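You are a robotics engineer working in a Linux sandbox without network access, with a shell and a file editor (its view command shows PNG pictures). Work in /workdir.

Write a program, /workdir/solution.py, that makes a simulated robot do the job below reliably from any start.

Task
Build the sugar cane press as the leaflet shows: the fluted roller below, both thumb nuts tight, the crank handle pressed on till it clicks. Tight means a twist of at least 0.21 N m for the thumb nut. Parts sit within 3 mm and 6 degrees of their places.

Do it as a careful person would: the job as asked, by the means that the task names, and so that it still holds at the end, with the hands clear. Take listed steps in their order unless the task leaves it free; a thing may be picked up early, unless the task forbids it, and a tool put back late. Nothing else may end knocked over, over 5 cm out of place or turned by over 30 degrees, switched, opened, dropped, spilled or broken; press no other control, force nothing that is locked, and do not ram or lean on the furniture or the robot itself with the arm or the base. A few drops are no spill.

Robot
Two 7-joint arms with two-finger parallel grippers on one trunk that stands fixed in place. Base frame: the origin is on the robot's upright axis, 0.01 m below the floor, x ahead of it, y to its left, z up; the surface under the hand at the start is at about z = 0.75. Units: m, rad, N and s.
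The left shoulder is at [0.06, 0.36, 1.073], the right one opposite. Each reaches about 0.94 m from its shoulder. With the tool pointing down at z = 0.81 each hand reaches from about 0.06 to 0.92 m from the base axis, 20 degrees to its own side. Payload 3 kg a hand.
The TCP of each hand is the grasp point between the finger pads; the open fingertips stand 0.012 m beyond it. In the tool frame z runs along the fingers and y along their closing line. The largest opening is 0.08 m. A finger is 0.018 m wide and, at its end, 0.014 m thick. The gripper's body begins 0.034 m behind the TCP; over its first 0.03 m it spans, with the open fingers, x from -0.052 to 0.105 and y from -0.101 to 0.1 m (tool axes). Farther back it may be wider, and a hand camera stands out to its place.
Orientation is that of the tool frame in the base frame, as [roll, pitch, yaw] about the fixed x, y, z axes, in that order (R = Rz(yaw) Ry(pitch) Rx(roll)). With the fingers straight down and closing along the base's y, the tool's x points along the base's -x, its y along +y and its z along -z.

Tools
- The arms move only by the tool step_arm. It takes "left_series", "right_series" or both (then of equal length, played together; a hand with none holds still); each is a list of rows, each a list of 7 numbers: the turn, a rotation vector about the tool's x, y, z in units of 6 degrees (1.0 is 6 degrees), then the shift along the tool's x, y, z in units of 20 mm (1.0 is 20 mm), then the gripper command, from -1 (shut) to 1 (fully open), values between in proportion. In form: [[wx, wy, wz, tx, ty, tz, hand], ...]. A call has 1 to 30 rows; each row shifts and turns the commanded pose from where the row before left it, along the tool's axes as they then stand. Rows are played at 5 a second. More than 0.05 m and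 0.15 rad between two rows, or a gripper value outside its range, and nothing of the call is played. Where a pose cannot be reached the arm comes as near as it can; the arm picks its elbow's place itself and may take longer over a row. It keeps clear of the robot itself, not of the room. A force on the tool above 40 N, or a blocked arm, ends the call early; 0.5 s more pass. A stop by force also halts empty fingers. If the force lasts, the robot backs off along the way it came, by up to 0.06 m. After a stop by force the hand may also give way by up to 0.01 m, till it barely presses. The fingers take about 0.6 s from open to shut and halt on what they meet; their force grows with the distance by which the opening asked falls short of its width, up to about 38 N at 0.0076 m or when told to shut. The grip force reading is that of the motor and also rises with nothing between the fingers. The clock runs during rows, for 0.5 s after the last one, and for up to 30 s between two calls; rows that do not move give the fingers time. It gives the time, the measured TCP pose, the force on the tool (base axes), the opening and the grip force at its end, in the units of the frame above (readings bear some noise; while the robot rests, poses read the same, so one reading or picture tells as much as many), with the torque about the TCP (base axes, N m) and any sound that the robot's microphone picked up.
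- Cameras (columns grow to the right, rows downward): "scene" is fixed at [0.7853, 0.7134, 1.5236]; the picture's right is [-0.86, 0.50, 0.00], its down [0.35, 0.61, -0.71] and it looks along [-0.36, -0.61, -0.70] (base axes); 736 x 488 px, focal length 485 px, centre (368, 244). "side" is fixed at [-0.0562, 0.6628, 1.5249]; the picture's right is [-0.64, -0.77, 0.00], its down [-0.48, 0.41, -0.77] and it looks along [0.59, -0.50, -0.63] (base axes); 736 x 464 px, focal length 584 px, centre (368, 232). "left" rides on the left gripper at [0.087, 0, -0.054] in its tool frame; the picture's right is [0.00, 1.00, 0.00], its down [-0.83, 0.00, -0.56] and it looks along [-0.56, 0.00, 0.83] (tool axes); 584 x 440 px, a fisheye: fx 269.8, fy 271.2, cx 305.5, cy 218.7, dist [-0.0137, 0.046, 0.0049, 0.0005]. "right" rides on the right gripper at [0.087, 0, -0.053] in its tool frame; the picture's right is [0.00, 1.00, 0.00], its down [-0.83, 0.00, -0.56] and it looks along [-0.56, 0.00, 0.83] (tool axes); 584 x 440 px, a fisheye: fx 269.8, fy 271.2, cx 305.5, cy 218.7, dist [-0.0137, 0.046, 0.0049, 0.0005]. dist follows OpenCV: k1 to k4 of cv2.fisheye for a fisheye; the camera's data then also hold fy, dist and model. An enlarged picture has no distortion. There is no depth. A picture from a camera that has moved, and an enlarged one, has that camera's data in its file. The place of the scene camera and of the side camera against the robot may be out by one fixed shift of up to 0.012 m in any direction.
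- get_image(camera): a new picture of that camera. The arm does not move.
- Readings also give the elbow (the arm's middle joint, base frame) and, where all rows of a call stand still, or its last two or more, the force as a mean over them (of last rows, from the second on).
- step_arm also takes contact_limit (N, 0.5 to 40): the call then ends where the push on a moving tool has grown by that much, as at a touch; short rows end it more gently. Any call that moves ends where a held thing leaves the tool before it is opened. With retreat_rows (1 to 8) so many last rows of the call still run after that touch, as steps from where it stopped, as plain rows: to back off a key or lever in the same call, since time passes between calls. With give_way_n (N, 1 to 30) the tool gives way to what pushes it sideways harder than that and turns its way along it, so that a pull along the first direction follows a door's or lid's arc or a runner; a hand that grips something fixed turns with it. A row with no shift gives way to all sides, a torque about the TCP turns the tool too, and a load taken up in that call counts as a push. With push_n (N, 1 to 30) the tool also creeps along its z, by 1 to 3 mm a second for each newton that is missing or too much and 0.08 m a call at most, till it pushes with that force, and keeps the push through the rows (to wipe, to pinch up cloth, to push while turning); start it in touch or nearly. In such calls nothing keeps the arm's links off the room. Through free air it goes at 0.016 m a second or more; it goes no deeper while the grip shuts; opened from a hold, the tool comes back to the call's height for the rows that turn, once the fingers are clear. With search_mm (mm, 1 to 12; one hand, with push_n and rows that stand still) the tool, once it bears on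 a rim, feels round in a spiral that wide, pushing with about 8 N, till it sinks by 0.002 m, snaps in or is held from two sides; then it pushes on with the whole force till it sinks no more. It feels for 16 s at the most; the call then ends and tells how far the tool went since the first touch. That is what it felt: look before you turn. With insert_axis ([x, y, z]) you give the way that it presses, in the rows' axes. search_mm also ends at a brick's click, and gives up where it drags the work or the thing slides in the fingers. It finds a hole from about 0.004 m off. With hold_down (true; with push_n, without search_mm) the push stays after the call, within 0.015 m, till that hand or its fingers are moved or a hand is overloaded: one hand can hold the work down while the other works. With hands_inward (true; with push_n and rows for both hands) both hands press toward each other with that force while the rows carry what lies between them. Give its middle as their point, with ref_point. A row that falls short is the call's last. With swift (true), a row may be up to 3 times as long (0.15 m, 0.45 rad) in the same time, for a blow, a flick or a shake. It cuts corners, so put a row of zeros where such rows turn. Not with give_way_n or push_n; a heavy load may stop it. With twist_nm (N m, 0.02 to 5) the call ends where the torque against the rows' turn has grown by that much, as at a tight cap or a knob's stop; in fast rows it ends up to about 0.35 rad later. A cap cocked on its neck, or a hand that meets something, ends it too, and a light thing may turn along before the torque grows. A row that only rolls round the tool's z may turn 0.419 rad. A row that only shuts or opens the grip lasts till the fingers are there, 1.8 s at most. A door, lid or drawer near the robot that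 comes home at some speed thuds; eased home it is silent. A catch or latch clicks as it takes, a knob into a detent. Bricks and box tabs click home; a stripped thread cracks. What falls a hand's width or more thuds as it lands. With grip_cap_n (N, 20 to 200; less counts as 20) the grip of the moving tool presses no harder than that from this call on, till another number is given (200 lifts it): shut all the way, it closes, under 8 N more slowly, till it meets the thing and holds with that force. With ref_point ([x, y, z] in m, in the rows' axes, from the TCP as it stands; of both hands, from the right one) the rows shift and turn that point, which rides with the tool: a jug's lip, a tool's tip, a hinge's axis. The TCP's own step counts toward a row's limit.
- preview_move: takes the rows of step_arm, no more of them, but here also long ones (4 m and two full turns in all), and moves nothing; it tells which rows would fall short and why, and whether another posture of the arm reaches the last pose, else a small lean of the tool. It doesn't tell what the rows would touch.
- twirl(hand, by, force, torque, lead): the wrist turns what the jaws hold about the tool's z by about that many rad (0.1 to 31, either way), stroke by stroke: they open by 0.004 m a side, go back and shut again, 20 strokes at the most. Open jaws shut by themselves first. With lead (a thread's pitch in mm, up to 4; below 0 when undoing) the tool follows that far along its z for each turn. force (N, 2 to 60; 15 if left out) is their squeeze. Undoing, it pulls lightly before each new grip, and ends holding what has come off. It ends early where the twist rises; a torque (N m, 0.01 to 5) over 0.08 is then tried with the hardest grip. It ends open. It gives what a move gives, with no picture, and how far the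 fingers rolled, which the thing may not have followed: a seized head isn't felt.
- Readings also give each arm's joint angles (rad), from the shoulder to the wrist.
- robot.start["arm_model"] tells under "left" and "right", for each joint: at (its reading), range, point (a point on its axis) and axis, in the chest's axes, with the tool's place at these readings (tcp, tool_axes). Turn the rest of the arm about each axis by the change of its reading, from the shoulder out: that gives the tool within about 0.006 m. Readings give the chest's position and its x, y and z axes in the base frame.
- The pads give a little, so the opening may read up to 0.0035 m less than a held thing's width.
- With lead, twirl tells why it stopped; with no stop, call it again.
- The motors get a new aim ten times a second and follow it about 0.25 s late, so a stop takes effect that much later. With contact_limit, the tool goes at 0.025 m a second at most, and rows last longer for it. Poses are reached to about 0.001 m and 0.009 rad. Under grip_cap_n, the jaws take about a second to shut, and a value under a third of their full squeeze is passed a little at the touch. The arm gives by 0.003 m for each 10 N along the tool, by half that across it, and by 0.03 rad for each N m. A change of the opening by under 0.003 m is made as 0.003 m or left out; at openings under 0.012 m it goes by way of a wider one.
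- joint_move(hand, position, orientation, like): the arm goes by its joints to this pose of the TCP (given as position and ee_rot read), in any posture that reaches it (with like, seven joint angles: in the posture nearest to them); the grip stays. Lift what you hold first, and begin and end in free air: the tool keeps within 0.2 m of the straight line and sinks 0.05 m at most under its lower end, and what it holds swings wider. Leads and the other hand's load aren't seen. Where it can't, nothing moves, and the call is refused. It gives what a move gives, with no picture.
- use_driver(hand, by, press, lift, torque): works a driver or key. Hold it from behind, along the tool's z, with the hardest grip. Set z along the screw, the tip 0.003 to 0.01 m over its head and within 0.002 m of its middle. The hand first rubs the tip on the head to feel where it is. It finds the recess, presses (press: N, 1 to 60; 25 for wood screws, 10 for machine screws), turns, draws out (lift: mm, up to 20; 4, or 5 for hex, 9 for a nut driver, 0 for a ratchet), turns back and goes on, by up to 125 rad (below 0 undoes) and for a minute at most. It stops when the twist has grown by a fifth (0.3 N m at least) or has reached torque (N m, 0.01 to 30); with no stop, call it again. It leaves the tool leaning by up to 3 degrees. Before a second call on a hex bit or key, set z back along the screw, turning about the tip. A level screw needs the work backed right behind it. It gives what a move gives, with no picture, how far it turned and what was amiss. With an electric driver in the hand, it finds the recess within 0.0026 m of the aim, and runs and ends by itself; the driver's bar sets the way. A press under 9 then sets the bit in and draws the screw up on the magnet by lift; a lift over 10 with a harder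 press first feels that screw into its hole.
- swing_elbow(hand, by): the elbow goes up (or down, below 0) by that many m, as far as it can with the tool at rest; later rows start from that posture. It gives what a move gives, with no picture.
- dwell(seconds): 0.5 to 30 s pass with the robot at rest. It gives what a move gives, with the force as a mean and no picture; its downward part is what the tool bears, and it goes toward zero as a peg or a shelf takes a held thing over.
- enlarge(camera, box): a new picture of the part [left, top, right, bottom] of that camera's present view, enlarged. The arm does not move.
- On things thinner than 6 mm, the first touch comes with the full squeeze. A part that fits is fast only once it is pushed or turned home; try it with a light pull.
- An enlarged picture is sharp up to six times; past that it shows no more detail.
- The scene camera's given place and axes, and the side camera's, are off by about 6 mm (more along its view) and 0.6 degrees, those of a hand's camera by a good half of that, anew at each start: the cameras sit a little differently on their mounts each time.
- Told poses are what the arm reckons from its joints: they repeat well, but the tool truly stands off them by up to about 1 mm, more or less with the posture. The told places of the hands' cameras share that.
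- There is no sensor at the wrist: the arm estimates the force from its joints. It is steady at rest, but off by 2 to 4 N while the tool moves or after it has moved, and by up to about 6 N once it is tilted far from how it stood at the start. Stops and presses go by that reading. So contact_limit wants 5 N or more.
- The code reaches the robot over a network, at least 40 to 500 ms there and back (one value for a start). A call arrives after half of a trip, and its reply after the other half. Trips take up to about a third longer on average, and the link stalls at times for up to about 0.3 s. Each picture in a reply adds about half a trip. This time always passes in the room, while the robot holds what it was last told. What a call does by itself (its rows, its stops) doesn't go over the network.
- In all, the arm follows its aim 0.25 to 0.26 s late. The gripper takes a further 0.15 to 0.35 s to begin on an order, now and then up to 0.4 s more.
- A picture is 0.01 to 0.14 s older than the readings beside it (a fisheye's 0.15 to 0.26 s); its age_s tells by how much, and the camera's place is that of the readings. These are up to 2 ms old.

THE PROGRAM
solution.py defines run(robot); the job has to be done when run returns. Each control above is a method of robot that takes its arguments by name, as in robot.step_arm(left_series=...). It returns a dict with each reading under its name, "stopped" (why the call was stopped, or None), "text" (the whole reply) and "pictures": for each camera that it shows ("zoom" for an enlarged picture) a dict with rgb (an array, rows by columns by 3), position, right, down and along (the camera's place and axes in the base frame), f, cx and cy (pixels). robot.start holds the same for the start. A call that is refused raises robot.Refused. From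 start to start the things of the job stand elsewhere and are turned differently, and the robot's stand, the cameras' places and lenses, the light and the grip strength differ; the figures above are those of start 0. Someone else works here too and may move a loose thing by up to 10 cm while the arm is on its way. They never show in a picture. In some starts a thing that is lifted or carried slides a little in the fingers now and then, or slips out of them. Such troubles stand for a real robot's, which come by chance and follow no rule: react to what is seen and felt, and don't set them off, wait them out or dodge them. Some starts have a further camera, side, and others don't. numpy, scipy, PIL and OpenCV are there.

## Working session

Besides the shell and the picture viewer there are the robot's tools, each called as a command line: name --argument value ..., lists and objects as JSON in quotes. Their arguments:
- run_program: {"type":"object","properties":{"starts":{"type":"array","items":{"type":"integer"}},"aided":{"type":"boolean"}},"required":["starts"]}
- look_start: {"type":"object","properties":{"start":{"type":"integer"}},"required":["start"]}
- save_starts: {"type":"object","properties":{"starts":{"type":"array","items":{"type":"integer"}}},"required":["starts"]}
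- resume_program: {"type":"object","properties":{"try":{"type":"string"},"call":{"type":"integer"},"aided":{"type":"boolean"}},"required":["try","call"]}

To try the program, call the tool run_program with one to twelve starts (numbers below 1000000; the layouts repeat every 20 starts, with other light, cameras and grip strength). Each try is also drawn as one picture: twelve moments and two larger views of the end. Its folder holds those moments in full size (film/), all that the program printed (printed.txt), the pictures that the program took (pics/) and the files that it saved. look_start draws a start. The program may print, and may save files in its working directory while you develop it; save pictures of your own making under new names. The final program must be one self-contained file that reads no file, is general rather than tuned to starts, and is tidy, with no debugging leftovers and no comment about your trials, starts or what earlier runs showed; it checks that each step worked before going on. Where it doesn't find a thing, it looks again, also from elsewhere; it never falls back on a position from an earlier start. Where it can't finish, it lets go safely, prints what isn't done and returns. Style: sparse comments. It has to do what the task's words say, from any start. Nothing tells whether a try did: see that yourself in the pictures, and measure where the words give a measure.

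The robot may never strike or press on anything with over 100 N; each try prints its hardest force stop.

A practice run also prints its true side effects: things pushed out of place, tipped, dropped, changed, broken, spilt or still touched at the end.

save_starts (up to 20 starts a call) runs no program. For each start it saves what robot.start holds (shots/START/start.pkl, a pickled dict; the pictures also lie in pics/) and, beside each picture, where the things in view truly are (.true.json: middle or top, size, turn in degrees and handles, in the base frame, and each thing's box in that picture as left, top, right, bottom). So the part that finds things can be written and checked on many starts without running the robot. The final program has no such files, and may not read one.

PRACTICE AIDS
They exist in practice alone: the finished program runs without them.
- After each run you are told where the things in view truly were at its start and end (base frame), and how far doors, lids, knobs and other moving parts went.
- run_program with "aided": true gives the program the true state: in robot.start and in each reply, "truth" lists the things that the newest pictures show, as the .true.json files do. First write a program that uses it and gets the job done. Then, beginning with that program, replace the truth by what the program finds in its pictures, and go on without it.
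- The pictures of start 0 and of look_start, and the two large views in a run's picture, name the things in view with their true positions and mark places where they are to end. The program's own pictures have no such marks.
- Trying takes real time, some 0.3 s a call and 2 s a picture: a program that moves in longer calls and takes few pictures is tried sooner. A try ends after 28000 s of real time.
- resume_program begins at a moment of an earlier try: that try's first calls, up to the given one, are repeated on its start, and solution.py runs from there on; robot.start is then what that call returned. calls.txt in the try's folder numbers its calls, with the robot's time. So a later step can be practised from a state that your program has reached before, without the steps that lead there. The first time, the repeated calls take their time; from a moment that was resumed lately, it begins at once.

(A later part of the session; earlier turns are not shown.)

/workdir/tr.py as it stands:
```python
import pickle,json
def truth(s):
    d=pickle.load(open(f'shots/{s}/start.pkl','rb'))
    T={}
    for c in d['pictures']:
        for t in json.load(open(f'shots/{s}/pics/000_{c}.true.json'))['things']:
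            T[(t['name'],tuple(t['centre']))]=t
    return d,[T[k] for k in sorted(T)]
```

```bash
cd /workdir && cat src/d_arm.py src/x_dev.py src/x_run.py mk.py
```

```text
# ---------------------------------------------------------------- an arm

class Setback(Exception):
    """A step that didn't work and may be tried again."""


class Arm:
    def __init__(self, robot, name, state):
        self.robot, self.name, self.state = robot, name, state
        self.sign = 1 if name == "right" else -1
        self.opening = 0.08
        self.mount, self.frame = np.zeros(6), None
        self.lens = robot.start["pictures"][name]
        axes = np.c_[self.lens["right"], self.lens["down"], self.lens["along"]]
        self.camera = inv(self.T) @ pose(self.lens["position"], axes)
        model = robot.start["arm_model"][name]
        chest = pose(robot.start["chest position"], np.array(robot.start["chest axes"]).T)
        self.rest, self.limits = np.array(model["at"]), np.array(model["range"]).T
        self.pivots, self.axes = carry(chest, model["point"]), unit(np.array(model["axis"]) @ chest[:3, :3].T)
        self.rest_tool = chest @ pose(model["tcp"], np.array(model["tool_axes"]).T)

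    def read(self, key):
        return np.array(self.state[f"{self.name}_{key}"], float)

    @property
    def T(self):
        return pose(self.read("position"), Rotation.from_euler("xyz", self.read("ee_rot")).as_matrix())

    @property
    def width(self):
        return float(self.read("width"))

    @property
    def force(self):
        return self.read("mean force" if f"{self.name}_mean force" in self.state else "wrist_force")

    def call(self, control, **arguments):
        try:
            reply = getattr(self.robot, control)(**arguments)
        except self.robot.Refused as refusal:
            raise Setback(f"{control} was refused: {refusal}") from None
        if f"{self.name}_position" in reply:
            self.state.clear()
            self.state.update(reply)
        return reply

    def azimuth(self, point):
        return np.arctan2(point[1] - self.pivots[0, 1], point[0] - self.pivots[0, 0])

    def split(self, T):
        """A tool pose as place, lean from straight down, and yaw counted within the wrist's range."""
        axis = np.cross([0, 0, -1], T[:3, 2])
        lean = unit(axis) * np.arctan2(np.linalg.norm(axis), -T[2, 2])
        middle = self.azimuth(T[:3, 3]) - self.sign * self.limits[:, 6].mean()
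        yaw = heading(spin(-lean) @ T[:3, :3] @ DOWN[:3, :3])
        return np.r_[T[:3, 3], lean, middle + (yaw - middle + np.pi) % (2 * np.pi) - np.pi]

    @staticmethod
    def join(x):
        return pose(x[:3], spin(x[3:6])) @ rz(x[6]) @ DOWN

    def chain(self, angles):
        turn, place = np.tile(np.eye(3), (len(angles), 1, 1)), np.zeros((len(angles), 3))
        pivots, axes = [], []
        for pivot, axis, change in zip(self.pivots, self.axes, (angles - self.rest).T):
            pivots.append(turn @ pivot + place)
            axes.append(turn @ axis)
            turn = turn @ spin(change[:, None] * axis)
            place = pivots[-1] - turn @ pivot
        return np.stack(pivots, 1), np.stack(axes, 1), turn @ self.rest_tool[:3, 3] + place, turn @ self.rest_tool[:3, :3]

    def postures(self, poses):
        """For each tool pose: joint angles, their strain (infinite out of reach) and points along the forearm."""
        poses = np.array(poses)
        angles = np.tile([0, 0.3, 0, 1.9, 0, 1.0, 0], (len(poses), 1))
        angles[:, 0] = [self.sign * self.azimuth(T[:3, 3]) for T in poses]
        angles[:, 6] = angles[:, 0] - [self.sign * self.split(T)[6] for T in poses]
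        low, high = self.limits[0] + [0.1, 0.1, 0.1, 0.44, 0.1, 0.1, 0.1], self.limits[1] - 0.06
        ease = np.array([1, 1, 0.3, 1, 1, 1, 1])
        for _ in range(40):
            pivots, axes, tcp, turn = self.chain(angles)
            error = np.c_[poses[:, :3, 3] - tcp, 0.3 * spin_of(poses[:, :3, :3] @ turn.transpose(0, 2, 1))]
            J = np.concatenate([np.cross(axes, tcp[:, None] - pivots), 0.3 * axes], 2) * ease[:, None]
            step = (J @ np.linalg.solve(J.transpose(0, 2, 1) @ J + 2e-4 * np.eye(6), error[..., None]))[..., 0] * ease
            angles = np.clip(angles + step / np.maximum(1, np.abs(step).max(1, keepdims=True) / 0.3), low, high)
        room = np.minimum(angles - low, high - angles)
        strain = (np.maximum(0, 1 - room / 0.3) ** 2).sum(1) + 3 * np.maximum(0, 0.5 - angles[:, 5])
        strain[np.linalg.norm(error, axis=1) > 0.002] = np.inf
        forearm = np.stack([unit(pivots[:, 3] - pivots[:, 5]), self.sign * axes[:, 5]], 1)
        return angles, strain, pivots[:, 5:6] + FOREARM @ forearm

    def course(self, goals, stride, turn, start=None, eased=True):
        """Poses, one to a row, along straight legs through the goals."""
        corners = np.array([self.split(T) for T in [self.T if start is None else start, *goals]])
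        poses = []
        for a, b in zip(corners, corners[1:]):
            leg = b - a
            length = max(np.linalg.norm(leg[:3]) / stride, (np.linalg.norm(leg[3:6]) + abs(leg[6])) / turn, 1e-6)
            pace = np.ones(int(np.ceil(length)))
            if eased and stride * length > 0.012:
                pace = np.r_[0.35, pace, 0.35]
            poses += [self.join(a + t * leg) for t in np.cumsum(pace) / pace.sum()]
        return poses

    def rows(self, poses):
        steps = [inv(A) @ B for A, B in zip([self.T, *poses], poses)]
        hand = float(np.clip(self.opening / 0.04 - 1, -1, 1))
        return [[*map(float, spin_of(S[:3, :3]) / (6 * DEG)), *map(float, S[:3, 3] / 0.02), hand] for S in steps]

    def reaches(self, goals):
        rows = self.rows(self.course(goals, 0.3, 1.3, eased=False))
        try:
            return "fall short" not in self.call("preview_move", **{self.name + "_series": rows[:30]})["text"]
        except Setback:
            return False

    def play(self, poses, pause=0, **options):
        rows = self.rows(poses + poses[-1:] * pause)
        for k in range(0, len(rows), 30):
            reply = self.call("step_arm", **{self.name + "_series": rows[k:k + 30]}, **options)
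            if reply["stopped"]:
                break
        return reply

    def move(self, *goals, stride=0.04, eased=True):
        stopped = self.play(self.course(goals, stride, 0.14, eased=eased), pause=1)["stopped"]
        distance, angle = apart(self.T, goals[-1])
        if stopped or distance > 0.008 or angle > 0.04:
            raise Setback(f"the {self.name} hand didn't arrive ({stopped or 'out of reach'})")

    def straighten(self):
        """Brings back an elbow that has wandered sideways."""
        usual = self.postures([self.T])[0][0]
        if np.abs(self.read("joint angles") - usual).max() > 0.4:
            note("  straighten", self.name, self.read("joint angles"), self.read("elbow"))  #dev
            with contextlib.suppress(Setback):
                self.call("joint_move", hand=self.name, position=self.read("position").tolist(),
                          orientation=self.read("ee_rot").tolist(), like=usual.tolist())
            note("          ->", self.read("joint angles"), self.read("elbow"))  #dev

    def feel(self, goal, limit):
        """Goes slowly toward the goal. Tells whether a touch stopped it."""
        return bool(self.play(self.course([goal], 0.004, 0.03, eased=False), contact_limit=limit)["stopped"])

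    def grip(self, opening, **options):
        self.opening = opening
        self.play([self.T], pause=2, **options)

    def settle(self, goal, marks, tolerance, axis=(0, 0, 1)):
        """Brings the marks (tool axes) to where the goal has them, across the axis; a wiggle frees stuck joints."""
        for k in range(24):
            miss = carry(goal, marks) - carry(self.T, marks)
            along = miss @ axis
            across = np.linalg.norm(miss - np.outer(along, axis), axis=1).max()
            if across < tolerance * (1 + k / 16) and abs(along.mean()) < MM:
                if k > 5: note("  settle tries", k, round(across / MM, 2))  #dev
                return
            step = offset(self.T, goal) / min(k + 1, 3)
            wiggle = np.r_[3 * MM * (np.array(axis) + np.cross(axis, [np.cos(2.4 * k), np.sin(2.4 * k), np.sin(2.4 * k)])),
                           0, 0, 0.02 * (-1) ** k]
            if self.play([nudged(self.T, step + t * wiggle) for t in (1, 0.6, 0.25, 0)])["stopped"]:
                raise Setback("the hand was stopped while lining up")

    def aim(self, target, distance, yaw, slant, off_axis=15 * DEG):
        """The tool pose whose camera sees the target from this distance and slant, clear of the fingers."""
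        pitch = np.arctan2(-self.camera[0, 2], self.camera[2, 2]) - slant - off_axis
        turn = (rz(yaw) @ ry(pitch) @ DOWN)[:3, :3]
        eye = target - distance * carry(rz(yaw), [np.sin(slant), 0, -np.cos(slant)])
        return pose(eye - turn @ self.camera[:3, 3], turn)

    def view(self, points=None, margin=0.0):
        """An enlarged picture that takes in the points, or else all that lies clear of the fingers."""
        low, high = np.array([-0.62, -0.95]), np.array([0.62, 0.29])
        if points is not None:
            local = carry(inv(self.T @ self.camera @ pose(self.mount[:3], spin(self.mount[3:]))), points)
            depth = np.maximum(local[:, 2:], 0.03)
            low = np.clip(((local[:, :2] - margin) / depth).min(0), -1.0, 0.7)
            high = np.clip(((local[:, :2] + margin) / depth).max(0), low + 0.1, 1.0)
            spare = np.maximum(0.36 - (high - low), 0) / 2
            low, high = low - spare, high + spare
        corners = np.array([low, [high[0], low[1]], [low[0], high[1]], high])
        radius = np.linalg.norm(corners, axis=1, keepdims=True)
        if self.lens.get("model") == "fisheye":
            angle = np.arctan(radius)
            radius = angle * (1 + sum(k * angle ** (2 * n + 2) for n, k in enumerate(self.lens["dist"])))
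        u, v = (unit(corners) * radius * self.lens["f"] + [self.lens["cx"], self.lens["cy"]]).T
        height, width = self.lens["rgb"].shape[:2]
        edges = np.clip([max(u[0], u[2]), max(v[0], v[1]), min(u[1], u[3]), min(v[2], v[3])], 0, [width, height] * 2)
        picture = self.call("enlarge", camera=self.name, box=[int(round(e)) for e in edges])["pictures"]["zoom"]
        return View(picture, self.mount, hand_screen(self.T, self.width))



# ---- dev
import pickle, time, traceback, os, base64
np.set_printoptions(precision=2, suppress=True, linewidth=220)
UNITS = np.array([1 / MM] * 3 + [1 / DEG] * 3)
DEV = dict(calls=0, snaps=0, log=None, truth={}, t=0)
def note(*a):
    if DEV['log']: print("%4d" % DEV['calls'], *a, file=DEV['log'], flush=True)
def show(T): return np.r_[T[:3, 3] / MM, spin_of(T[:3, :3]) / DEG].round(1)
def snap(tag, view, *things):
    if not DEV['log']: return
    im = cv2.resize(np.ascontiguousarray(view.picture['rgb'][..., ::-1]), None, fx=1.5, fy=1.5, interpolation=cv2.INTER_CUBIC)
    for t, c in zip(things, [(0, 255, 0), (255, 255, 0)] * 9):
        o = Outline(t.model, t.T, view, [x for x in things if x is not t], 5000)
        if len(o.points):
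            for u, v in o.placed(t.T)[1]: cv2.circle(im, (int(round((u + .5) * 1.5 - .5)), int(round((v + .5) * 1.5 - .5))), 1, c, -1)
    DEV['snaps'] += 1
    cv2.imwrite("s%04d_%s.jpg" % (view.call, tag), im[::-1, ::-1], [1, 85])
class Spy:
    def __init__(self, robot): self.robot, self.start, self.Refused = robot, robot.start, robot.Refused
    def __getattr__(self, name):
        def f(**k):
            DEV['calls'] += 1
            try: r = getattr(self.robot, name)(**k)
            except self.Refused as e: note("REFUSED", name, e); raise
            if r.get('stopped') and 'as much as was asked' not in r['stopped']: note("STOP", name, r['stopped'])
            if name == 'preview_move' and 'fall short' in r['text']: note("PREVIEW", r['text'][:300].replace('\n', ' | '))
            for key in r:
                if 'sound' in key or 'hear' in key: note("SOUND", key, r[key])
            if 'truth' in r: DEV['truth'] = r['truth']
            DEV['t'] = r.get('time_s', DEV['t'])
            for h in ('left', 'right'):
                if h + '_elbow' in r and abs(r[h + '_elbow'][1]) > DEV.get(h, 0.5) + 0.02: DEV[h] = abs(r[h + '_elbow'][1]); note("ELBOW", h, r[h + '_elbow'])
            return r
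        return f
MODELS = dict(FRAME=FRAME, LEAFLET=LEAFLET, ROLLER_REST=ROLLER_REST, PLATE_REST=PLATE_REST, SURROUNDINGS=SURROUNDINGS)
def dump(job, step):
    pack = lambda L: [(ORDER.index(t.kind) if t.kind else [k for k, m in MODELS.items() if m is t.model][0], t.T, t.score, t.face) for t in L]
    start = job.arms[0].robot.start
    slim = {k: v for k, v in start.items() if k not in ('pictures', 'text', 'truth')}
    slim['pictures'] = {h: dict(start['pictures'][h], rgb=start['pictures'][h]['rgb'].shape) for h in ('left', 'right')}
    pickle.dump(dict(step=step, calls=DEV['calls'], start=slim, table=job.table, fixed=pack(job.fixed), built=pack(job.built), loose=pack(job.loose),
                     arms=[(a.mount, a.frame, a.opening) for a in job.arms]), open('state%02d.pkl' % step, 'wb'))
def restore(robot, d):
    now = robot.start
    for p in d['start']['pictures'].values(): p['rgb'] = np.zeros(p['rgb'], np.uint8)
    robot.start = d['start']; job = Assembly(robot)
    job.arms[0].state.update(now)
    un = lambda L: [Thing(ORDER[k].model, T, ORDER[k], s, f) if isinstance(k, int) else Thing(MODELS[k], T, None, s, f) for k, T, s, f in L]
    job.table, job.fixed, job.built, job.loose = d['table'], un(d['fixed']), un(d['built']), un(d['loose']); job.frame = job.fixed[0]
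    for a, (m, f, o) in zip(job.arms, d['arms']): a.mount, a.frame, a.opening = m, f, o
    DEV['calls'] = d['calls']
    if hasattr(robot, 'robot'): job.arms[0].call('dwell', seconds=0.5)
    return job
def run(robot):
    DEV.update(log=open('log.txt', 'w'), calls=0)
    robot = Spy(robot); t0 = time.time()
    try:
        if STATE:
            d = pickle.loads(base64.b64decode(STATE)); job = restore(robot, d); first = d['step']
        else:
            job = Assembly(robot); job.survey(); first = 0
        steps = [(kind, seat) for kind in ORDER for seat in kind.seats]
        for n in range(first, LAST):
            dump(job, n); note("STEP", n, steps[n][0].name, DEV['t'], round(time.time() - t0))
            job.install(*steps[n])
        dump(job, LAST)
        for a in job.arms: job.park(a)
        note('DONE', DEV['t'], round(time.time() - t0))
    except Exception as e:
        traceback.print_exc(file=DEV['log']); print('EXC', e)
    DEV['log'].close()
import sys,base64,pickle
# mk.py LAST [run_dir step]
src=''.join(open('src/'+f).read() for f in ('a_geom.py','b_parts.py','c_vision.py','d_arm.py','e_task.py','x_dev.py'))
open('core.py','w').write(src)
st=''
if len(sys.argv)>2:
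    b=open('runs/%s/state%02d.pkl'%(sys.argv[2],int(sys.argv[3])),'rb').read(); st=base64.b64encode(b).decode(); print('resume at call',pickle.loads(b)['calls'])
open('solution.py','w').write(src+'STATE=%r\nLAST=%s\n'%(st,sys.argv[1])+open('src/x_run.py').read())
```

```bash
cd /workdir && sed -n 1,330p src/e_task.py
```

```text
# ---------------------------------------------------------------- the job

@dataclasses.dataclass(eq=False)
class Transfer:
    """An arm takes a part, turned by its symmetry S, to the goal: its seat, or the table if a face is named.

    back: from where it is brought up to the goal. away: the way it is lifted. held: its pose in the tool's axes.
    """
    arm: Arm
    hold: Hold
    goal: np.ndarray
    back: np.ndarray
    cost: float
    face: int = None
    part: Thing = None
    S: np.ndarray = None
    away: np.ndarray = None
    opening: float = None
    held: np.ndarray = None

    @property
    def grasp(self):
        return self.part.T @ self.S @ self.hold.G

    @property
    def load(self):
        return carry(self.held, self.part.model.point[::5])

    @property
    def T(self):
        return self.arm.T @ self.held


class Terrain:
    """How high things reach over each spot of the table, with their outlines widened by a margin."""
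    CELL = 4 * MM

    def __init__(self, frame, things, margin):
        self.to_cells = np.diag([1 / self.CELL, 1 / self.CELL, 1, 1]) @ shift(0.7, 0.7) @ inv(frame)
        patches, height = [], np.zeros((400, 300), np.float32)
        for thing in things:
            for shell in thing.model.shells:
                points = carry(self.to_cells @ thing.T, shell)
                patches += [(top, points[points[:, 2] > top - 0.02, :2]) for top in np.arange(points[:, 2].max(), 0, -0.02)]
        for top, points in sorted(patches, key=lambda patch: patch[0]):
            cv2.fillConvexPoly(height, cv2.convexHull(points.round().astype(np.int32)), float(top))
        size = 2 * round(margin / self.CELL) + 1
        self.height = cv2.dilate(height, cv2.getStructuringElement(cv2.MORPH_ELLIPSE, (size, size)))

    def headroom(self, points):
        cells = carry(self.to_cells, points)
        u, v = (np.clip(cells[..., k].round().astype(int), 0, self.height.shape[1 - k] - 1) for k in (0, 1))
        return cells[..., 2] - self.height[v, u]

    def least_headroom(self, poses, points):
        return np.array([self.headroom(carry(T, points)).min() for T in poses])


class Bench:
    """What is known of the table, and the moves over it."""

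    def __init__(self, robot):
        state = dict(robot.start)
        self.arms = [Arm(robot, name, state) for name in ("right", "left")]
        self.table, self.frame, self.carried = 0.75, None, None
        self.fixed, self.built, self.loose, self.missed = [], [], [], []

    def things(self, without=None):
        return [thing for thing in self.fixed + self.built + self.loose if thing is not without]

    def clearance(self, points, without=None, reach=0.008):
        reach = min(reach, points[:, 2].min() - self.table + 0.002)
        for thing in self.things(without):
            reach = thing.distance(points, reach)
        return reach

    def hand_clearance(self, T, width, part):
        return self.clearance(carry(T, np.vstack([HAND_BODY, finger_points(width)])), part)

    def release_room(self, T, width, part, most_short):
        """The hand's clearance on its way down to T, and how far short of T it has to stop for that."""
        for short in np.arange(0, most_short + MM / 2, MM):
            room = self.hand_clearance(shift(z=short) @ T, width, part)
            if room >= 2 * MM:
                break
        above = (self.hand_clearance(shift(z=short + z) @ T, width, part) for z in np.arange(0.01, 0.1, 0.015))
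        return min(room, *above), short

    def park(self, arm):
        middle = self.frame.T[1, 3] if self.frame else 0.0
        y = min(-0.38, middle - 0.34) if arm.name == "right" else 0.52
        goal = shift(0.38, y, self.table + 0.47) @ DOWN
        if apart(arm.T, goal)[0] > 0.03:
            arm.move(shift(z=max(0, self.table + 0.32 - arm.T[2, 3])) @ arm.T, goal)
            arm.straighten()

    def make_way(self, arm):
        self.park(next(other for other in self.arms if other is not arm))

    def route(self, arm, start, goal, load=None):
        """Up, across at the least height that clears everything, and down."""
        points = np.vstack([HAND_BODY[::4], finger_points(0.08)[::2], finger_points(0)[::2]])
        if load is not None:
            points = np.vstack([points, load])
        near = apart(start, goal)[0] < 0.08 and apart(start, goal)[1] < 0.3
        floor = max(T[2, 3] - carry(T, points)[:, 2].min() for T in (start, goal)) + (0.03 if near else 0.07)
        for height in self.table + floor + np.arange(0, 0.3, 0.02):
            a, b = (shift(z=max(0, height - T[2, 3])) @ T for T in (start, goal))
            swept = np.vstack([carry(T, points) for T in [a, *arm.course([b], 0.025, 0.2, a, eased=False)]])
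            if self.clearance(swept, reach=0.02) >= 0.02:
                break
        return [a, b, goal]

    def travel(self, arm, goal):
        self.make_way(arm)
        arm.move(*self.route(arm, arm.T, goal))

    def on_bench(self, xs, ys):
        return carry(self.frame.T, [(x, y, 0) for x in xs for y in ys])

    def low_routes(self, transfer, goal):
        """Ways with one bend, first those that keep the load lowest over free table and away from its edge."""
        arm, start, load = transfer.arm, transfer.arm.T, transfer.load[::3]
        tight, terrain = (Terrain(self.frame.T, self.things(), margin) for margin in (0.004, 0.016))
        points = np.vstack([HAND_BODY[::5], finger_points(transfer.hold.width)[::3], load])
        a, b = arm.split(start), arm.split(goal)
        bends = [a + t * (b - a) for t in (0.2, 0.5, 0.8)] + list(self.on_bench((-0.16, -0.1, 0, 0.12), np.arange(-0.3, 0.31, 0.075)))
        bends = [arm.join(np.r_[bend[:2], self.table + 0.1, (a + share * (b - a))[3:]]) for bend in bends for share in (0, 0.5, 1)]
        routes = []
        for bend, strain in zip(bends, arm.postures(bends)[1]):
            if strain < 1.5:
                poses = np.array([start, *arm.course([bend, goal], 0.016, 0.12, eased=False)])
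                headroom = np.r_[tight.least_headroom(poses[:2], points), terrain.least_headroom(poses[2:], points)]
                poses[:, 2, 3] = maximum_filter1d(poses[:, 2, 3] - headroom + 0.014, 3)
                middles = (poses @ transfer.held @ np.r_[transfer.part.model.middle, 1])[:, :3]
                drop = middles[:, 2] - self.table
                to_edge = carry(inv(self.frame.T), middles)[:, 0] - BENCH_TOP[0, 0]
                risk = drop + 0.1 * (terrain.headroom(middles) < drop - MM) + np.maximum(0.04 + drop - to_edge, 0)
                steps = np.linalg.norm(np.diff(middles, axis=0), axis=1).clip(0.016)
                routes.append((steps @ (risk[1:] + risk[:-1]) + 0.02 * strain, [*poses, goal]))
        return [route for _, route in sorted(routes, key=lambda route: route[0])]

    def bring(self, transfer, goal):
        """Carries the held part to the goal."""
        arm, goal = transfer.arm, goal @ inv(transfer.held)
        for route in self.low_routes(transfer, goal)[:12:3]:
            if arm.reaches([*route[:-2:len(route) // 24 + 1], *route[-2:]]):
                note("  carry", len(route), [int((T[2, 3] - self.table) / MM) for T in route[::3]])  #dev
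                return arm.move(*route, stride=0.03, eased=False)
        note("  carry high")  #dev
        return arm.move(*self.route(arm, arm.T, goal, transfer.load), stride=0.025)

    def go_look(self, target, distance, slant=0, turn=0, arms=None):
        """Brings a camera to see the target from about that slant and turn. Gives its arm, or None."""
        choices = []
        for arm in arms or self.arms:
            ways = list(itertools.product(range(-90, 91, 15), range(-24, 49, 8)))
            poses = [arm.aim(target, distance, arm.azimuth(target) + t * DEG, s * DEG) for t, s in ways]
            costs = arm.postures(poses)[1] + np.abs(np.subtract(ways, (turn, slant))) @ [0.02, 0.05]
            choices += [(cost + np.linalg.norm(arm.T[:3, 3] - target), arm, T) for cost, T in zip(costs, poses)]
        tried = 0
        for cost, arm, T in sorted(choices, key=lambda choice: choice[0]):
            if np.isfinite(cost) and tried < 6 and self.hand_clearance(T, 0.08, None) >= 0.008:
                tried += 1
                self.make_way(arm)
                if arm.reaches(self.route(arm, arm.T, T)):
                    self.travel(arm, T)
                    return arm
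        return None

    def overviews(self, spots, arms=None, **way):
        found = (self.go_look(np.array([x, y, self.table]), 0.46, arms=arms, **way) for x, y in spots)
        return [arm.view() for arm in found if arm]

    def find_frame(self):
        for spot in ((0.55, -0.1), (0.72, -0.2), (0.45, -0.35), (0.55, 0.15), (0.55, 0.4)):
            views = self.overviews([spot], self.arms[:1] if spot[1] < 0 else self.arms[1:])
            self.frame = find_frame(views, self.table) if views else None
            if self.frame:
                self.fixed = [self.frame]
                return
        raise Setback("the press frame wasn't found")

    def calibrate(self, arm):
        views = []
        for turn, slant in ((0, 5), (-60, 35), (0, 45), (60, 35), (30, 20), (-30, 20), (0, -10)):
            if self.go_look(carry(self.frame.T, [0, 0, 0.075]), 0.36, slant, turn, [arm]):
                views.append(arm.view(self.frame.points(20), 0.015))
                arm.frame = calibrate(self.frame.T, views, arm.mount) if len(views) >= 4 else None
                if arm.frame is not None:
                    self.frame.T, self.table = levelled(arm.frame), arm.frame[2, 3]
                    note("calibrated", arm.name, show(arm.frame), arm.mount / MM)  #dev
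                    return views
        raise Setback(f"the {arm.name} camera's views of the frame don't agree")

    def spots(self, arm, spread=1.0):
        across = (-0.04, -0.3) if arm.name == "right" else (0.18, 0.42)
        return [carry(self.frame.T, [x * spread, y * spread, 0])[:2] for x, y in zip((-0.12, 0.12, 0.12, -0.12), np.repeat(across, 2))]

    def survey(self):
        self.find_frame()
        close, views = [], []
        for arm in self.arms:
            close += self.calibrate(arm)
            views += self.overviews(self.spots(arm), [arm])
        self.fixed += [find_leaflet(views + close, self.frame.T), Thing(SURROUNDINGS, self.frame.T)]
        self.take_stock(views)

    def screens(self, without=None):
        return [thing for thing in [self.frame, *self.built, *self.loose] if thing is not without]

    def take_stock(self, views, any_face=False):
        """Replaces the loose parts by what the views show, keeping those that lie outside them."""
        wanted = {kind: len(kind.seats) - sum(part.kind is kind for part in self.built) for kind in ORDER}
        found = find_parts(views, self.table, [kind for kind in ORDER if wanted[kind]], [self.frame, *self.built], any_face)
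        for part in found:
            part.score -= 0.08 * sum(part.kind is other.kind and part.overlaps(other) for other in self.missed)
        for part in self.loose:
            if not any(part.overlaps(other) and other.score > part.score - 0.15 for other in found):
                part.score = min(part.score, 0.55) if best_views(part.model, part.T, views) else part.score
                found = [other for other in found if not part.overlaps(other)] + [part]
        self.loose = []
        for part in sorted(found, key=lambda part: -part.score):
            note("  found", part.kind.name, part.face, show(part.T), round(part.score, 2), wanted[part.kind])  #dev
            if wanted[part.kind] and part.score > 0.45:
                wanted[part.kind] -= 1
                self.loose.append(part)
                if part.kind.rest and part.face == 0:
                    self.fixed.append(Thing(part.kind.rest, part.T))

    def search(self, kind, near):
        """Looks for a part where it was last, then all over the table, then from other sides."""
        for stage in range(3):
            if stage == 0:
                views = [view for slant in (0, 24) for view in self.overviews([near[:2]], slant=slant, turn=slant)]
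            else:
                views = [view for arm in self.arms for view in
                         self.overviews(self.spots(arm, 1 + 0.3 * (stage - 1)), [arm], slant=16 * (stage - 1))]
            if views:
                self.take_stock(views, any_face=True)
            if sum(part.kind is kind and part.score > 0.55 for part in self.loose + self.built) == len(kind.seats):
                return

    def effort(self, poses, fair=True):
        """For each arm and tool pose, the cost of working there; infinite where it can't."""
        poses, terrain = np.array(poses), Terrain(self.frame.T, self.things(), 0.07)
        costs = np.full((2, *poses.shape[:-2]), np.inf)
        fair = fair & (poses[..., 2, 2] < -0.55) & (np.abs(poses[..., 2, 1]) < 0.55)
        for cost, arm in zip(costs, self.arms if fair.any() else ()):
            _, strain, forearm = arm.postures(poses[fair])
            for k in np.flatnonzero(np.isfinite(strain) & (terrain.headroom(forearm).min(1) < 0.07)):
                room = self.clearance(forearm[k], reach=0.07)
                strain[k] += 150 * (0.07 - room) if room > FOREARM_RADIUS + 3 * MM else np.inf
            cost[fair] = 0.4 * (strain + arm.postures(shift(z=0.1) @ poses[fair])[1] + np.arccos(-poses[fair][:, 2, 2].clip(-1)))
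        return costs

    def endings(self, kind, goals, back):
        """The ways of holding a part in its seat."""
        costs, found = self.effort([[goal @ hold.G for hold in kind.fitting] for goal in goals]), []
        for g, h in np.argwhere(np.isfinite(costs).any(0)):
            hold = kind.fitting[h]
            room, short = self.release_room(goals[g] @ hold.G, hold.loose, None, kind.short)
            extra = hold.cost + 0.05 * (8 - room / MM) * (short == 0) + 0.03 * short / MM
            found += [Transfer(arm, hold, goals[g], back, cost + extra)
                      for arm, cost in zip(self.arms, costs[:, g, h]) if np.isfinite(cost) and room >= 2 * MM]
        return found

    def free_spots(self, part, count=3):
        spots = self.on_bench(np.arange(-0.16, 0.25, 0.02), np.arange(-0.46, 0.47, 0.02))
        taken = [-Terrain(self.frame.T, self.things(part), margin).headroom(spots)
                 for margin in (part.model.radius + 0.025, 0.07, 0.1, 0.13, 0.17)]
        reach = [np.abs(np.linalg.norm(spots[:, :2] - arm.pivots[0, :2], axis=1) - 0.55) for arm in self.arms]
        costs = 9 * (taken[0] > MM) + sum(taken) + sum(np.maximum(reach, 0.08)) + 0.2 * np.linalg.norm(spots - part.middle, axis=1)
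        for _ in range(count):
            if costs.min() < 9:
                spot = spots[costs.argmin()]
                costs += 9 * (np.linalg.norm(spots - spot, axis=1) < 0.13)
                yield spot

    def stopovers(self, part, endings):
        """Ways of setting the part down on the table, costed by all the new grips that its seat is then away."""
        kind, terrain = part.kind, Terrain(self.frame.T, self.things(part), 0.008)
        moving = [hold for hold in kind.moving if kind.model.distance(carry(hold.G, HAND_BODY), 4 * MM) >= 4 * MM]
        stops = [(f, pose(spot) @ rz(heading(self.frame.T) + yaw) @ face) for spot in self.free_spots(part)
                 for f, (face, period) in enumerate(kind.faces) if f or not kind.rest for yaw in np.arange(0, period - 0.01, 30 * DEG)]
        if not (moving and stops and endings):
            return []
        goals = np.array([[T @ S for S in kind.symmetries] for _, T in stops])

        def costs(holds):
            """By arm, stop, symmetry and hold."""
            poses = goals[:, :, None] @ [hold.G for hold in holds]
            fair = (poses[..., 2, 2] < -0.55) & (np.abs(poses[..., 2, 1]) < 0.1)
            for h, hold in enumerate(holds):
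                points = np.vstack([HAND_BODY[::2], finger_points(hold.wide)])
                fair[fair[..., h], h] = terrain.least_headroom(poses[fair[..., h], h], points) > 0.5 * MM
            return self.effort(poses, fair) + [hold.cost for hold in holds]

        last, grips = costs(kind.fitting).min(2), costs(moving)
        to_go = np.min([last[self.arms.index(way.arm), :, kind.fitting.index(way.hold)] + way.cost for way in endings], 0)
        for _ in range(3):
            onward = (grips.min(2) + to_go[:, None]).min(1, keepdims=True)
            to_go = np.minimum(to_go, (grips.min(2) + onward).min((0, 2)) + 2)
        totals = grips + to_go[:, None, None] + 2
        return [Transfer(arm, hold, goals[n, totals[a, n, :, h].argmin()], 0.02 * UP, totals[a, n, :, h].min(), stops[n][0])
                for a, arm in enumerate(self.arms) for h, hold in enumerate(moving)
                for n in totals[a, :, :, h].min(1).argsort()[:3] if np.isfinite(totals[a, n, :, h].min())]

    def transfers(self, part, endings):
        """Ways of picking the part up for one of the endings, the best first."""
        holds = list(dict.fromkeys(way.hold for way in endings))
        picks = [[part.T @ S @ hold.G for S in part.kind.symmetries] for hold in holds]
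        costs = self.effort(picks) if holds else None

        @functools.cache
        def approach(h, s):
            """The cost of the tight spots on the way to a grasp, the side to come from, and the opening."""
            T = picks[h][s]
            for n, opening in enumerate((holds[h].wide, holds[h].loose)):
                room = min(part.distance(carry(T, HAND_BODY), 0.008), self.hand_clearance(T, opening, part))
                sides = [UP, unit(UP - T[:3, 2]), -T[:3, 2], unit(-T[:3, 2] * (2, 2, 1))] if room >= 2.5 * MM else []
                for k, away in enumerate(sides):
                    way = (self.hand_clearance(pose(d * away) @ T, opening, part) for d in (0.015, 0.035, 0.06, 0.09))
                    least = min(room, *way)
                    if least >= 2.5 * MM:
                        return 0.1 * (8 - least / MM + k + 6 * n), away, opening
            return None, None, None

        queue = [(way.cost + cost, False, k, holds.index(way.hold), s) for k, way in enumerate(endings)
                 for s, cost in enumerate(costs[self.arms.index(way.arm), holds.index(way.hold)]) if np.isfinite(cost)]
```

```bash
cd /workdir && sed -n 330,660p src/e_task.py; cat lay.py why.py
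```

```text
                 for s, cost in enumerate(costs[self.arms.index(way.arm), holds.index(way.hold)]) if np.isfinite(cost)]
        heapq.heapify(queue)
        while queue:
            cost, checked, k, h, s = heapq.heappop(queue)
            extra, away, opening = approach(h, s)
            if checked:
                yield dataclasses.replace(endings[k], cost=cost, part=part, S=part.kind.symmetries[s],
                                          away=away, opening=opening, held=inv(holds[h].G))
            elif away is not None:
                heapq.heappush(queue, (cost + extra, True, k, h, s))

    def first_in_reach(self, choices):
        """The cheapest of the transfers that the arms' own preview agrees to."""
        refused = []
        for transfer in heapq.merge(*choices, key=lambda way: way.cost):
            arm, ends = transfer.arm, (transfer.grasp, transfer.goal @ transfer.hold.G)
            if len(refused) >= 10:
                break
            if any(arm is other and np.less(apart(T, bad), (0.02, 0.3)).all() for other, bad in refused for T in ends):
                continue
            note("  plan", arm.name, "face", transfer.face, "cost %.2f" % transfer.cost, "width", transfer.hold.width, *((arm.split(T) * np.r_[UNITS, 1 / DEG]).round() for T in ends))  #dev
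            self.make_way(arm)
            near = pose(0.09 * transfer.away) @ ends[0]
            there = [*self.route(arm, arm.T, near), ends[0]]
            onward = [*self.route(arm, near, pose(transfer.back) @ ends[1], transfer.load), ends[1]]
            if arm.reaches(there + onward):
                return transfer
            refused.append((arm, ends[arm.reaches(there)]))
        return None

    def sighting(self, part, views, reach):
        """The part as the views show it within reach of where it lay."""
        steps = grid(x=(reach, 0.0015), y=(reach, 0.0015), rz=(6 * DEG, 2 * DEG))
        T = sweep(part.model, part.T, views, steps, 0.002, self.screens(part))
        return likeness(part.kind, part.face, T, views, self.screens(part))

    def lose(self, part):
        self.loose.remove(part)
        self.missed.append(part)
        return Lost(f"the {part.kind.name} isn't where it was seen", part.middle)

    def pick(self, transfer):
        """Looks at the part from two sides and takes it."""
        arm, part, hold, views = transfer.arm, transfer.part, transfer.hold, []
        arm.opening = 0.08
        for first in (True, False):
            T = pose(0.09 * transfer.away) @ transfer.grasp
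            if first:
                sides = [T @ shift(y=0.04), T @ shift(y=-0.04), T]
                cramped = [9 * (self.hand_clearance(side, 0.08, None) < 0.008) for side in sides[:2]]
                self.travel(arm, sides[np.argmin(arm.postures(sides)[1] + [*cramped, 5])])
            else:
                close = pose(0.055 * transfer.away) @ transfer.grasp
                arm.move(*[T, close][:1 + (self.hand_clearance(close, 0.08, None) >= 4 * MM)], stride=0.02)
            views.append(arm.view(part.points(5), 0.015))
            seen = self.sighting(part, views[-1:], 0.009)
            note("  sighted", round(seen.score, 2), offset(part.T, seen.T) * UNITS)  #dev
            snap("pick", views[-1], seen)  #dev
            if seen.score < 0.48:
                raise self.lose(part)
            views = views[-1:] if np.linalg.norm(seen.middle - part.middle) > 2 * MM else views
            part.T = seen.T
        part.T = fit(part.model, part.T, views, STANDING, 0.002, self.screens(part))[0]
        grasp = transfer.grasp
        if self.hand_clearance(grasp, transfer.opening, part) < MM:
            raise Setback(f"no room to take the {part.kind.name} this way")
        arm.grip(transfer.opening)
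        arm.move(pose(0.04 * transfer.away) @ grasp)
        arm.feel(grasp, 9)
        if apart(arm.T, grasp)[0] < 3.5 * MM:
            arm.grip(0.0)
        note("  gripped", offset(grasp, arm.T) * UNITS, "width %.1f" % (arm.width / MM), arm.read("finger_force"))  #dev
        if not hold.fits(arm.width):
            arm.grip(transfer.opening)
            arm.move(pose(0.09 * transfer.away) @ grasp, stride=0.02)
            raise self.lose(part)
        self.loose.remove(part)
        held = inv(arm.T) @ part.T @ transfer.S
        transfer.held, self.carried = shift(y=-(held @ hold.G)[1, 3]) @ held, transfer
        if transfer.away is not UP:
            arm.move(pose(0.09 * transfer.away) @ arm.T, stride=0.015)

    def see_in_hand(self, transfer, views):
        """Updates the held part's pose in the hand; it may have slid or swung between the pads."""
        arm, model, screens = transfer.arm, transfer.part.model, self.screens()
        axes = arm.T[:3, :3]
        best = fit(model, transfer.T, views, GRIPPED, 0.002, screens, axes)
        steps = grid(x=(0.008, MM), z=(0.008, MM), ry=(14 * DEG, 2 * DEG)) @ in_axes(axes).T
        slid = fit(model, sweep(model, transfer.T, views, steps, 0.0015, screens, arm.T[:3, 3]), views, GRIPPED, 0.002, screens, axes)
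        note("  in hand", round(best[1], 2), offset(transfer.held, inv(arm.T) @ best[0]) * UNITS, "SLID" if slid[1] > best[1] + 0.06 else "", round(slid[1], 2), offset(transfer.held, inv(arm.T) @ slid[0]) * UNITS)  #dev
        T, score, _ = slid if slid[1] > best[1] + 0.06 else best
        if score < 0.35:
            for v in views: snap("bad", v, Thing(model, T))  #dev
            raise Setback(f"the {transfer.part.kind.name} isn't seen in the hand")
        transfer.held = inv(arm.T) @ T

    def let_go(self, arm, opening):
        self.carried = None
        arm.grip(opening)
        arm.move(shift(z=0.05) @ arm.T)

    def put_down(self, transfer, goal, face):
        arm, part = transfer.arm, transfer.part
        self.bring(transfer, shift(z=0.02) @ goal)
        with contextlib.suppress(Setback):
            self.see_in_hand(transfer, [arm.view(carry(arm.T, transfer.load), 0.02)])
        arm.settle(shift(z=0.02) @ goal @ inv(transfer.held), transfer.held[None, :3, 3], (0.4 if part.kind is PLATE else 2) * MM)
        arm.feel(shift(z=-0.023) @ arm.T, 7)
        note("  put down", offset(goal, transfer.T) * UNITS)  #dev
        part.T, part.face = goal, face
        self.loose.append(part)
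        self.let_go(arm, transfer.opening)

    def fetch(self, kind, goals, back):
        """Picks up a part so that it can go to one of the goals, setting it down for a new grip where needed."""
        endings = self.endings(kind, goals, back)
        for _ in range(6):
            parts = [part for part in self.loose if part.kind is kind]
            if not parts:
                raise Lost(f"no {kind.name} is in sight", self.frame.middle)
            transfer = (self.first_in_reach(self.transfers(part, endings) for part in parts)
                        or self.first_in_reach(self.transfers(part, self.stopovers(part, endings)) for part in parts))
            if not transfer:
                break
            self.pick(transfer)
            if transfer.face is None:
                return transfer
            self.put_down(transfer, transfer.goal, transfer.face)
        raise Setback(f"the {kind.name} can't be taken to its seat")


class Lost(Setback):
    def __init__(self, message, place):
        super().__init__(message)
        self.place = place


class Assembly(Bench):
    def way_out(self, kind):
        return -self.frame.T[:3, 1] if kind is CRANK else UP

    def line_up(self, transfer, seat):
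        """Sees the held part and the frame in the same pictures. Gives the seat's pose."""
        arm, points = transfer.arm, carry(transfer.arm.T, transfer.load)
        views = [arm.view(points, 0.02), arm.view(np.vstack([points, self.frame.points(20)]), 0.01)]
        self.see_in_hand(transfer, views)
        part = Thing(transfer.part.model, transfer.T)
        frame, score, _ = fit(FRAME, arm.frame, views, ANCHORED, 0.003, [part, *self.built])
        note("  frame", round(score, 2), offset(arm.frame @ seat, frame @ seat) * UNITS)  #dev
        for v in views: snap("line", v, part, Thing(FRAME, frame))  #dev
        return (frame if score > 0.4 else arm.frame) @ seat

    def insert(self, transfer, seat):
        """Lines the held part up and feels it into its guides. Gives the seat's pose."""
        arm, kind = transfer.arm, transfer.part.kind
        out, (far, near) = self.way_out(kind), kind.stages
        self.bring(transfer, pose(far * out) @ arm.frame @ seat)
        points = kind.model.point
        marks = [[0, 0, 0], [0, -0.015, 0]] if kind is CRANK else points[points[:, 2] < 2 * MM][::7]
        goal = self.line_up(transfer, seat)
        arm.settle(pose(far * out) @ goal @ inv(transfer.held), carry(transfer.held, marks), 1.2 * MM, out)
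        if arm.feel(pose((near - far) * out) @ arm.T, 9):
            arm.move(pose(0.004 * out) @ arm.T)
        for aside in (0, 0, 0.8 * MM, -0.8 * MM):
            goal = self.line_up(transfer, seat)
            tool = pose(aside * unit(np.cross(arm.T[:3, 1], out))) @ goal @ inv(transfer.held)
            room, short = self.release_room(self.frame.T @ seat @ inv(transfer.held), transfer.hold.loose, None, kind.short)
            if room < 0:
                raise Setback(f"the {kind.name} has shifted too far in the hand")
            arm.settle(pose(near * out) @ tool, carry(transfer.held, marks), kind.play, out)
            note("  settled", show(inv(goal) @ transfer.T), arm.force)  #dev
            end = pose(((short or -3 * MM) - (transfer.T - goal)[:3, 3] @ out) * out) @ arm.T
            for _ in range(3):
                arm.feel(end, 8)
                gap = (transfer.T - goal)[:3, 3] @ out
                note("  lowered", show(inv(goal) @ transfer.T), arm.force, "wanted", round(short / MM))  #dev
                if gap < (kind.short if kind is NUT else short) + 2.5 * MM or gap > near - 9 * MM:
                    break
            if gap < kind.short + 2.5 * MM:
                return goal
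            arm.move(pose((near - gap) * out) @ arm.T)
        raise Setback(f"the {kind.name} doesn't go in")

    def click_on(self, transfer, goal):
        """Presses the crank on till it snaps, then draws it back so that the roller sits midway."""
        arm, out = transfer.arm, self.way_out(CRANK)
        for force in (12, 19, 25, 30):
            reply = arm.play([arm.T] * 12, push_n=force, insert_axis=[*map(float, -out @ arm.T[:3, :3])])
            note("  pushed", force, show(inv(goal) @ transfer.T), arm.force)  #dev
            if clicked(reply):
                for _ in range(10):
                    depth, push = (goal - transfer.T)[:3, 3] @ out, arm.force @ out
                    if depth > 0.6 * MM and push > -3:
                        arm.play([pose((depth + max(push - 3, 0) * 0.3 * MM) * out) @ arm.T], pause=2)
                        note("  drawn back", show(inv(goal) @ transfer.T), arm.force)  #dev
                return
        raise Setback("the crank handle didn't click")

    def seating(self, arm, part, seat):
        """How far the part sits from its seat, as a nudge in the press's axes, seen from above."""
        arm.opening = 0.08
        arm.move(shift(z=max(0.002, self.table + 0.21 - arm.T[2, 3])) @ arm.T)
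        home, screens = arm.frame @ seat, self.screens(part)
        views = [arm.view(carry(home, part.model.point[::5]), 0.025)]
        home = fit(FRAME, arm.frame, views, ANCHORED / 2, 0.003, [Thing(part.model, home), *screens[1:]])[0] @ seat
        T, score, _ = fit(part.model, home, views, RESTING, 0.003, screens)
        high = sweep(part.model, shift(z=0.018) @ home, views, grid(z=(0.015, MM)), MM, screens)
        high, rival, _ = fit(part.model, high, views, GUIDED, 0.002, screens)
        note("  seated", round(score, 2), show(inv(home) @ T), "high", round(rival, 2), show(inv(home) @ high))  #dev
        T = high if rival > score + 0.05 else T
        snap("seat", views[0], Thing(part.model, T))  #dev
        if max(score, rival) < 0.4:
            raise Lost(f"the {part.kind.name} isn't in its seat", home[:3, 3])
        return offset(home, T), home

    def reach_for(self, poses, width, part=None):
        """Takes the hand that best reaches one of the tool poses to 5 cm above it. Gives the arm and the pose."""
        choices = [(strain + 0.3 * np.linalg.norm(offset(arm.T, T)[:3]), arm, T)
                   for arm in self.arms for strain, T in zip(arm.postures(poses)[1], poses) if np.isfinite(strain)]
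        for _, arm, T in sorted(choices, key=lambda choice: choice[0]):
            if self.release_room(T, width, part, 0)[0] >= 2 * MM:
                self.make_way(arm)
                T = arm.frame @ inv(self.frame.T) @ T
                if arm.reaches(self.route(arm, arm.T, T)):
                    arm.opening = width
                    self.travel(arm, shift(z=0.05) @ T)
                    return arm, T
        raise Setback("neither hand reaches the press")

    def tighten(self, nut, seat):
        """Runs the nut down and turns on till it resists with well over the twist asked for."""
        poses = [self.frame.T @ seat @ shift(z=0.016) @ rz(yaw * DEG) @ DOWN for yaw in range(0, 360, 30)]
        arm, T = self.reach_for(poses, 0.04, nut)
        error, home = self.seating(arm, nut, seat)
        T = pose(home[:3, 3] + 0.0145 * UP, T[:3, :3])
        arm.opening = 0.04
        arm.move(shift(z=0.032) @ T)
        arm.settle(shift(z=0.032) @ T, [[0, 0, 0]], 0.3 * MM)
        arm.feel(shift(z=max(error[2], 0) - 0.0315) @ arm.T, 9)

        def resists(angle, squeeze, torque):
            reply = arm.call("twirl", hand=arm.name, by=angle, force=squeeze, torque=torque, lead=1.0)
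            note("  twirl", torque, reply.get("fingers rolled"), reply.get("strokes"), (arm.T - home)[:3, 3] / MM, arm.force)  #dev
            return "twist" in str(reply["stopped"])

        for _ in range(4):
            if resists(14, 20, 0.25):
                break
        for torque in (0.36, 0.3, 0.25):
            arm.move(T)
            tight = resists(1.5, 60, torque)
            if tight:
                break
        arm.move(shift(z=0.05) @ arm.T)
        if not tight or self.seating(arm, nut, seat)[0][2] > 2 * MM:
            raise Setback("the thumb nut isn't tight")

    def hang(self, crank, seat):
        """Brings the crank's handle straight down between the closing fingers."""
        crank.T = self.frame.T @ seat @ ry(90 * DEG)
        poses = [self.frame.T @ seat @ shift(0, -0.055, -0.047) @ rz(90 * DEG) @ ry(-tilt * DEG) @ DOWN for tilt in (22, 30, 38)]
        poses += [self.frame.T @ seat @ shift(0, -0.06, -0.047) @ rz(-90 * DEG) @ ry(tilt * DEG) @ DOWN for tilt in (38, 45)]
        arm, T = self.reach_for(poses, 0.08)
        arm.feel(T, 9)
        for opening in (0.06, 0.042, 0.025, 0.04):
            arm.grip(opening)
            note("  hang", arm.width, arm.force, offset(T, arm.T) * UNITS)  #dev
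        arm.opening = 0.08
        arm.move(arm.T @ shift(z=-0.06))
        views = [arm.view(crank.points(5), 0.025)]
        steps = grid(y=(0.003, MM), ry=(40 * DEG, 2 * DEG)) @ in_axes(self.frame.T[:3, :3]).T
        T = sweep(crank.model, crank.T, views, steps, 0.002, self.screens(crank), crank.T[:3, 3])
        T, score, _ = fit(crank.model, T, views, HINGED, 0.003, self.screens(crank), self.frame.T[:3, :3])
        note("  hung", round(score, 2), offset(crank.T, T) * UNITS)  #dev
        snap("hang", views[0], Thing(crank.model, T))  #dev
        if score < 0.35 or apart(crank.T, T)[1] > 5 * DEG:
            raise Setback("the crank handle doesn't hang straight down")

    def place(self, kind, seat):
        """Takes a loose part of this kind and puts it into the seat."""
        back = kind.stages[0] * self.way_out(kind)
        goals = [self.frame.T @ seat @ ry(roll * DEG) for roll in ((0, 20, -20, 180, 160, 200) if kind is CRANK else (0,))]
        transfer = self.fetch(kind, goals, back)
        goal = self.insert(transfer, inv(self.frame.T) @ transfer.goal)
        if kind is CRANK:
            self.click_on(transfer, goal)
        self.let_go(transfer.arm, 0.06 if kind is CRANK else transfer.hold.loose)
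        part = Thing(kind.model, transfer.goal, kind, 1.0)
        if kind is not CRANK:
            error, _ = self.seating(transfer.arm, part, seat)
        return part

    def recover(self, kind, setback):
        place = setback.place if isinstance(setback, Lost) else None
        if self.carried and self.carried.hold.fits(self.carried.arm.width):
            self.put_down(self.carried, self.carried.part.T @ self.carried.S, self.carried.part.face)
        elif self.carried:
            place, self.carried = self.carried.arm.T[:3, 3], None
        for arm in self.arms:
            if arm.T[2, 3] < self.table + 0.24:
                arm.move(shift(z=self.table + 0.25 - arm.T[2, 3]) @ arm.T)
            arm.opening = 0.08
        if place is not None:
            self.search(kind, place)

    def persist(self, kind, step, *arguments):
        for _ in range(7):
            try:
                return step(*arguments)
            except Setback as setback:
                print(f"Trying again: {setback}.")
                note("SETBACK", setback)  #dev
                with contextlib.suppress(Setback):
                    self.recover(kind, setback)
        raise Setback(f"the {kind.name} couldn't be fitted")

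    def install(self, kind, seat):
        part = self.persist(kind, self.place, kind, seat)
        self.built.append(part)
        if kind in (NUT, CRANK):
            self.persist(kind, self.tighten if kind is NUT else self.hang, part, seat)


def clicked(reply):
    return any(word in str(reply.get("heard")) for word in ("snap", "click"))
# layouts from truth, for offline planning
import sys,types,glob
from core import *
import core
from tr import truth
def frames():
    if os.path.exists('frames.pkl'): return pickle.load(open('frames.pkl','rb'))
    out={}
    for s in range(20):
        st,T=truth(s)
        f=sorted(glob.glob(f'runs/01[079]_start{s}/state00.pkl'))
        if f: d=pickle.load(open(f[-1],'rb')); out[s]=(d['fixed'][0][1],d['fixed'][1][1],d['loose']); continue
        z=np.median([t['foot_top_z'][0] for t in T])
        F=find_frame([View(st['pictures'][c],np.zeros(6)) for c in ('scene','side') if c in st['pictures']],z)
        print(s,F and (show(F.T),F.score),len(T))
        if not F: continue
        F=levelled(F.T); F[2,3]=z; L=F@shift(0.29); loose=[]
        for t in T:
            c=np.array(t['centre'])
            if 'leaflet' in t['name'] and 'cane' in t['name']: L=shift(c[0],c[1],z)@rz((t['yaw']+90)*DEG)
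            for i,k in enumerate(ORDER):
                if k.name==t['name']:
                    yaw=t['yaw'] if k is CRANK else (t['yaw']+90)%180-90 if k in (FLUTED,SMOOTH) else t['yaw']+90
                    P=rz(yaw*DEG)@k.faces[0][0]; m=carry(P,k.model.middle); loose.append((i,shift(c[0]-m[0],c[1]-m[1],z)@P,0.9,0))
        out[s]=(F,L,loose)
    pickle.dump(out,open('frames.pkl','wb')); return out
def make(s):
    F,L,loose=frames()[s]; st,_=truth(s)
    job=Assembly(types.SimpleNamespace(start=st)); job.frame=Thing(FRAME,F); job.table=F[2,3]
    job.loose=[Thing(ORDER[k].model,T,ORDER[k],sc,f) for k,T,sc,f in loose]
    job.fixed=[job.frame,Thing(LEAFLET,L),Thing(SURROUNDINGS,F)]+[Thing(p.kind.rest,p.T) for p in job.loose if p.kind.rest]
    job.make_way=lambda arm:None
    for a in job.arms: a.reaches=lambda g:True; a.frame=F
    job.trace=[]
    def pick(t): job.trace.append(t); job.loose.remove(t.part)
    def put(t,goal,face): t.part.T,t.part.face=goal,face; job.loose.append(t.part)
    job.pick,job.put_down=pick,put
    return job
def step(job,kind,seat):
    job.trace.clear(); t0=time.time()
    goals=[job.frame.T@seat@ry(r*DEG) for r in ((0,20,-20,180,160,200) if kind is CRANK else (0,))]
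    try: job.fetch(kind,goals,kind.stages[0]*job.way_out(kind)); r=''
    except Lost: r='-'
    except Setback as e:
        r='FAIL'; job.loose.remove([p for p in job.loose if p.kind is kind][0])
    job.built.append(Thing(kind.model,goals[0],kind))
    return kind.name[:2]+':'+r+'>'.join('%s%s%.1f'%(t.arm.name[0].upper(),'' if t.face is None else '(%d)'%t.face,t.cost) for t in job.trace)+(' %ds'%(time.time()-t0) if time.time()-t0>8 else '')
if __name__=='__main__':
    for s in map(int,sys.argv[1:]):
        if s not in frames(): continue
        job=make(s); print(s,*[step(job,k,seat) for k in ORDER for seat in k.seats],flush=True)
from lay import *
def prep(s,kind,near):
    job=make(s); F=job.frame.T
    part=min((p for p in job.loose if p.kind is kind),key=lambda p:np.linalg.norm(carry(inv(F),p.middle)[:2]-np.array(near)*MM))
    for k in ORDER[:ORDER.index(kind)]:
        job.loose=[p for p in job.loose if p.kind is not k]; job.built+=[Thing(k.model,F@seat,k) for seat in k.seats]
    return job,part
def why(job,part,n=8):
    rows=[]; kind=part.kind
    P=[(h,part.T@S@h.G) for h in kind.moving+kind.fitting for S in kind.symmetries]
    P=[(h,T) for h,T in P if T[2,2]<-0.55 and abs(T[2,1])<0.55]
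    E=job.effort([T for h,T in P]); names=lambda t:t.kind.name[:5] if t.kind else [k for k,m in MODELS.items() if m is t.model][0][:5]
    for (h,T),e in zip(P,E.T):
        pts=carry(T,np.vstack([HAND_BODY,finger_points(h.wide)]))
        d=min([(t.distance(pts,0.02),names(t)) for t in job.things(part)]+[(pts[:,2].min()-job.table+0.002,'table')])
        rows.append((round(d[0]/MM,1),d[1],e.round(1).tolist(),h.width,(job.arms[0].split(T)[3:]/DEG).round().tolist(),(h.G[:3,3]/MM).round().tolist()))
    rows.sort(key=lambda r:-r[0])
    for r in rows[:4]: print('  any',*r)
    for r in [r for r in rows if min(r[2])<99][:n]: print('  ok ',*r)
if __name__=='__main__':
  for a in ((8,NUT,(4,-112)),(16,TALL,(140,32)),(18,NUT,(156,-40)),(15,CRANK,(0,0))):
    job,part=prep(*a); print(a[0],show(part.T)); why(job,part,5)
```

```bash
cd /workdir && python3 mk.py 12
```

```text
(no output)
```

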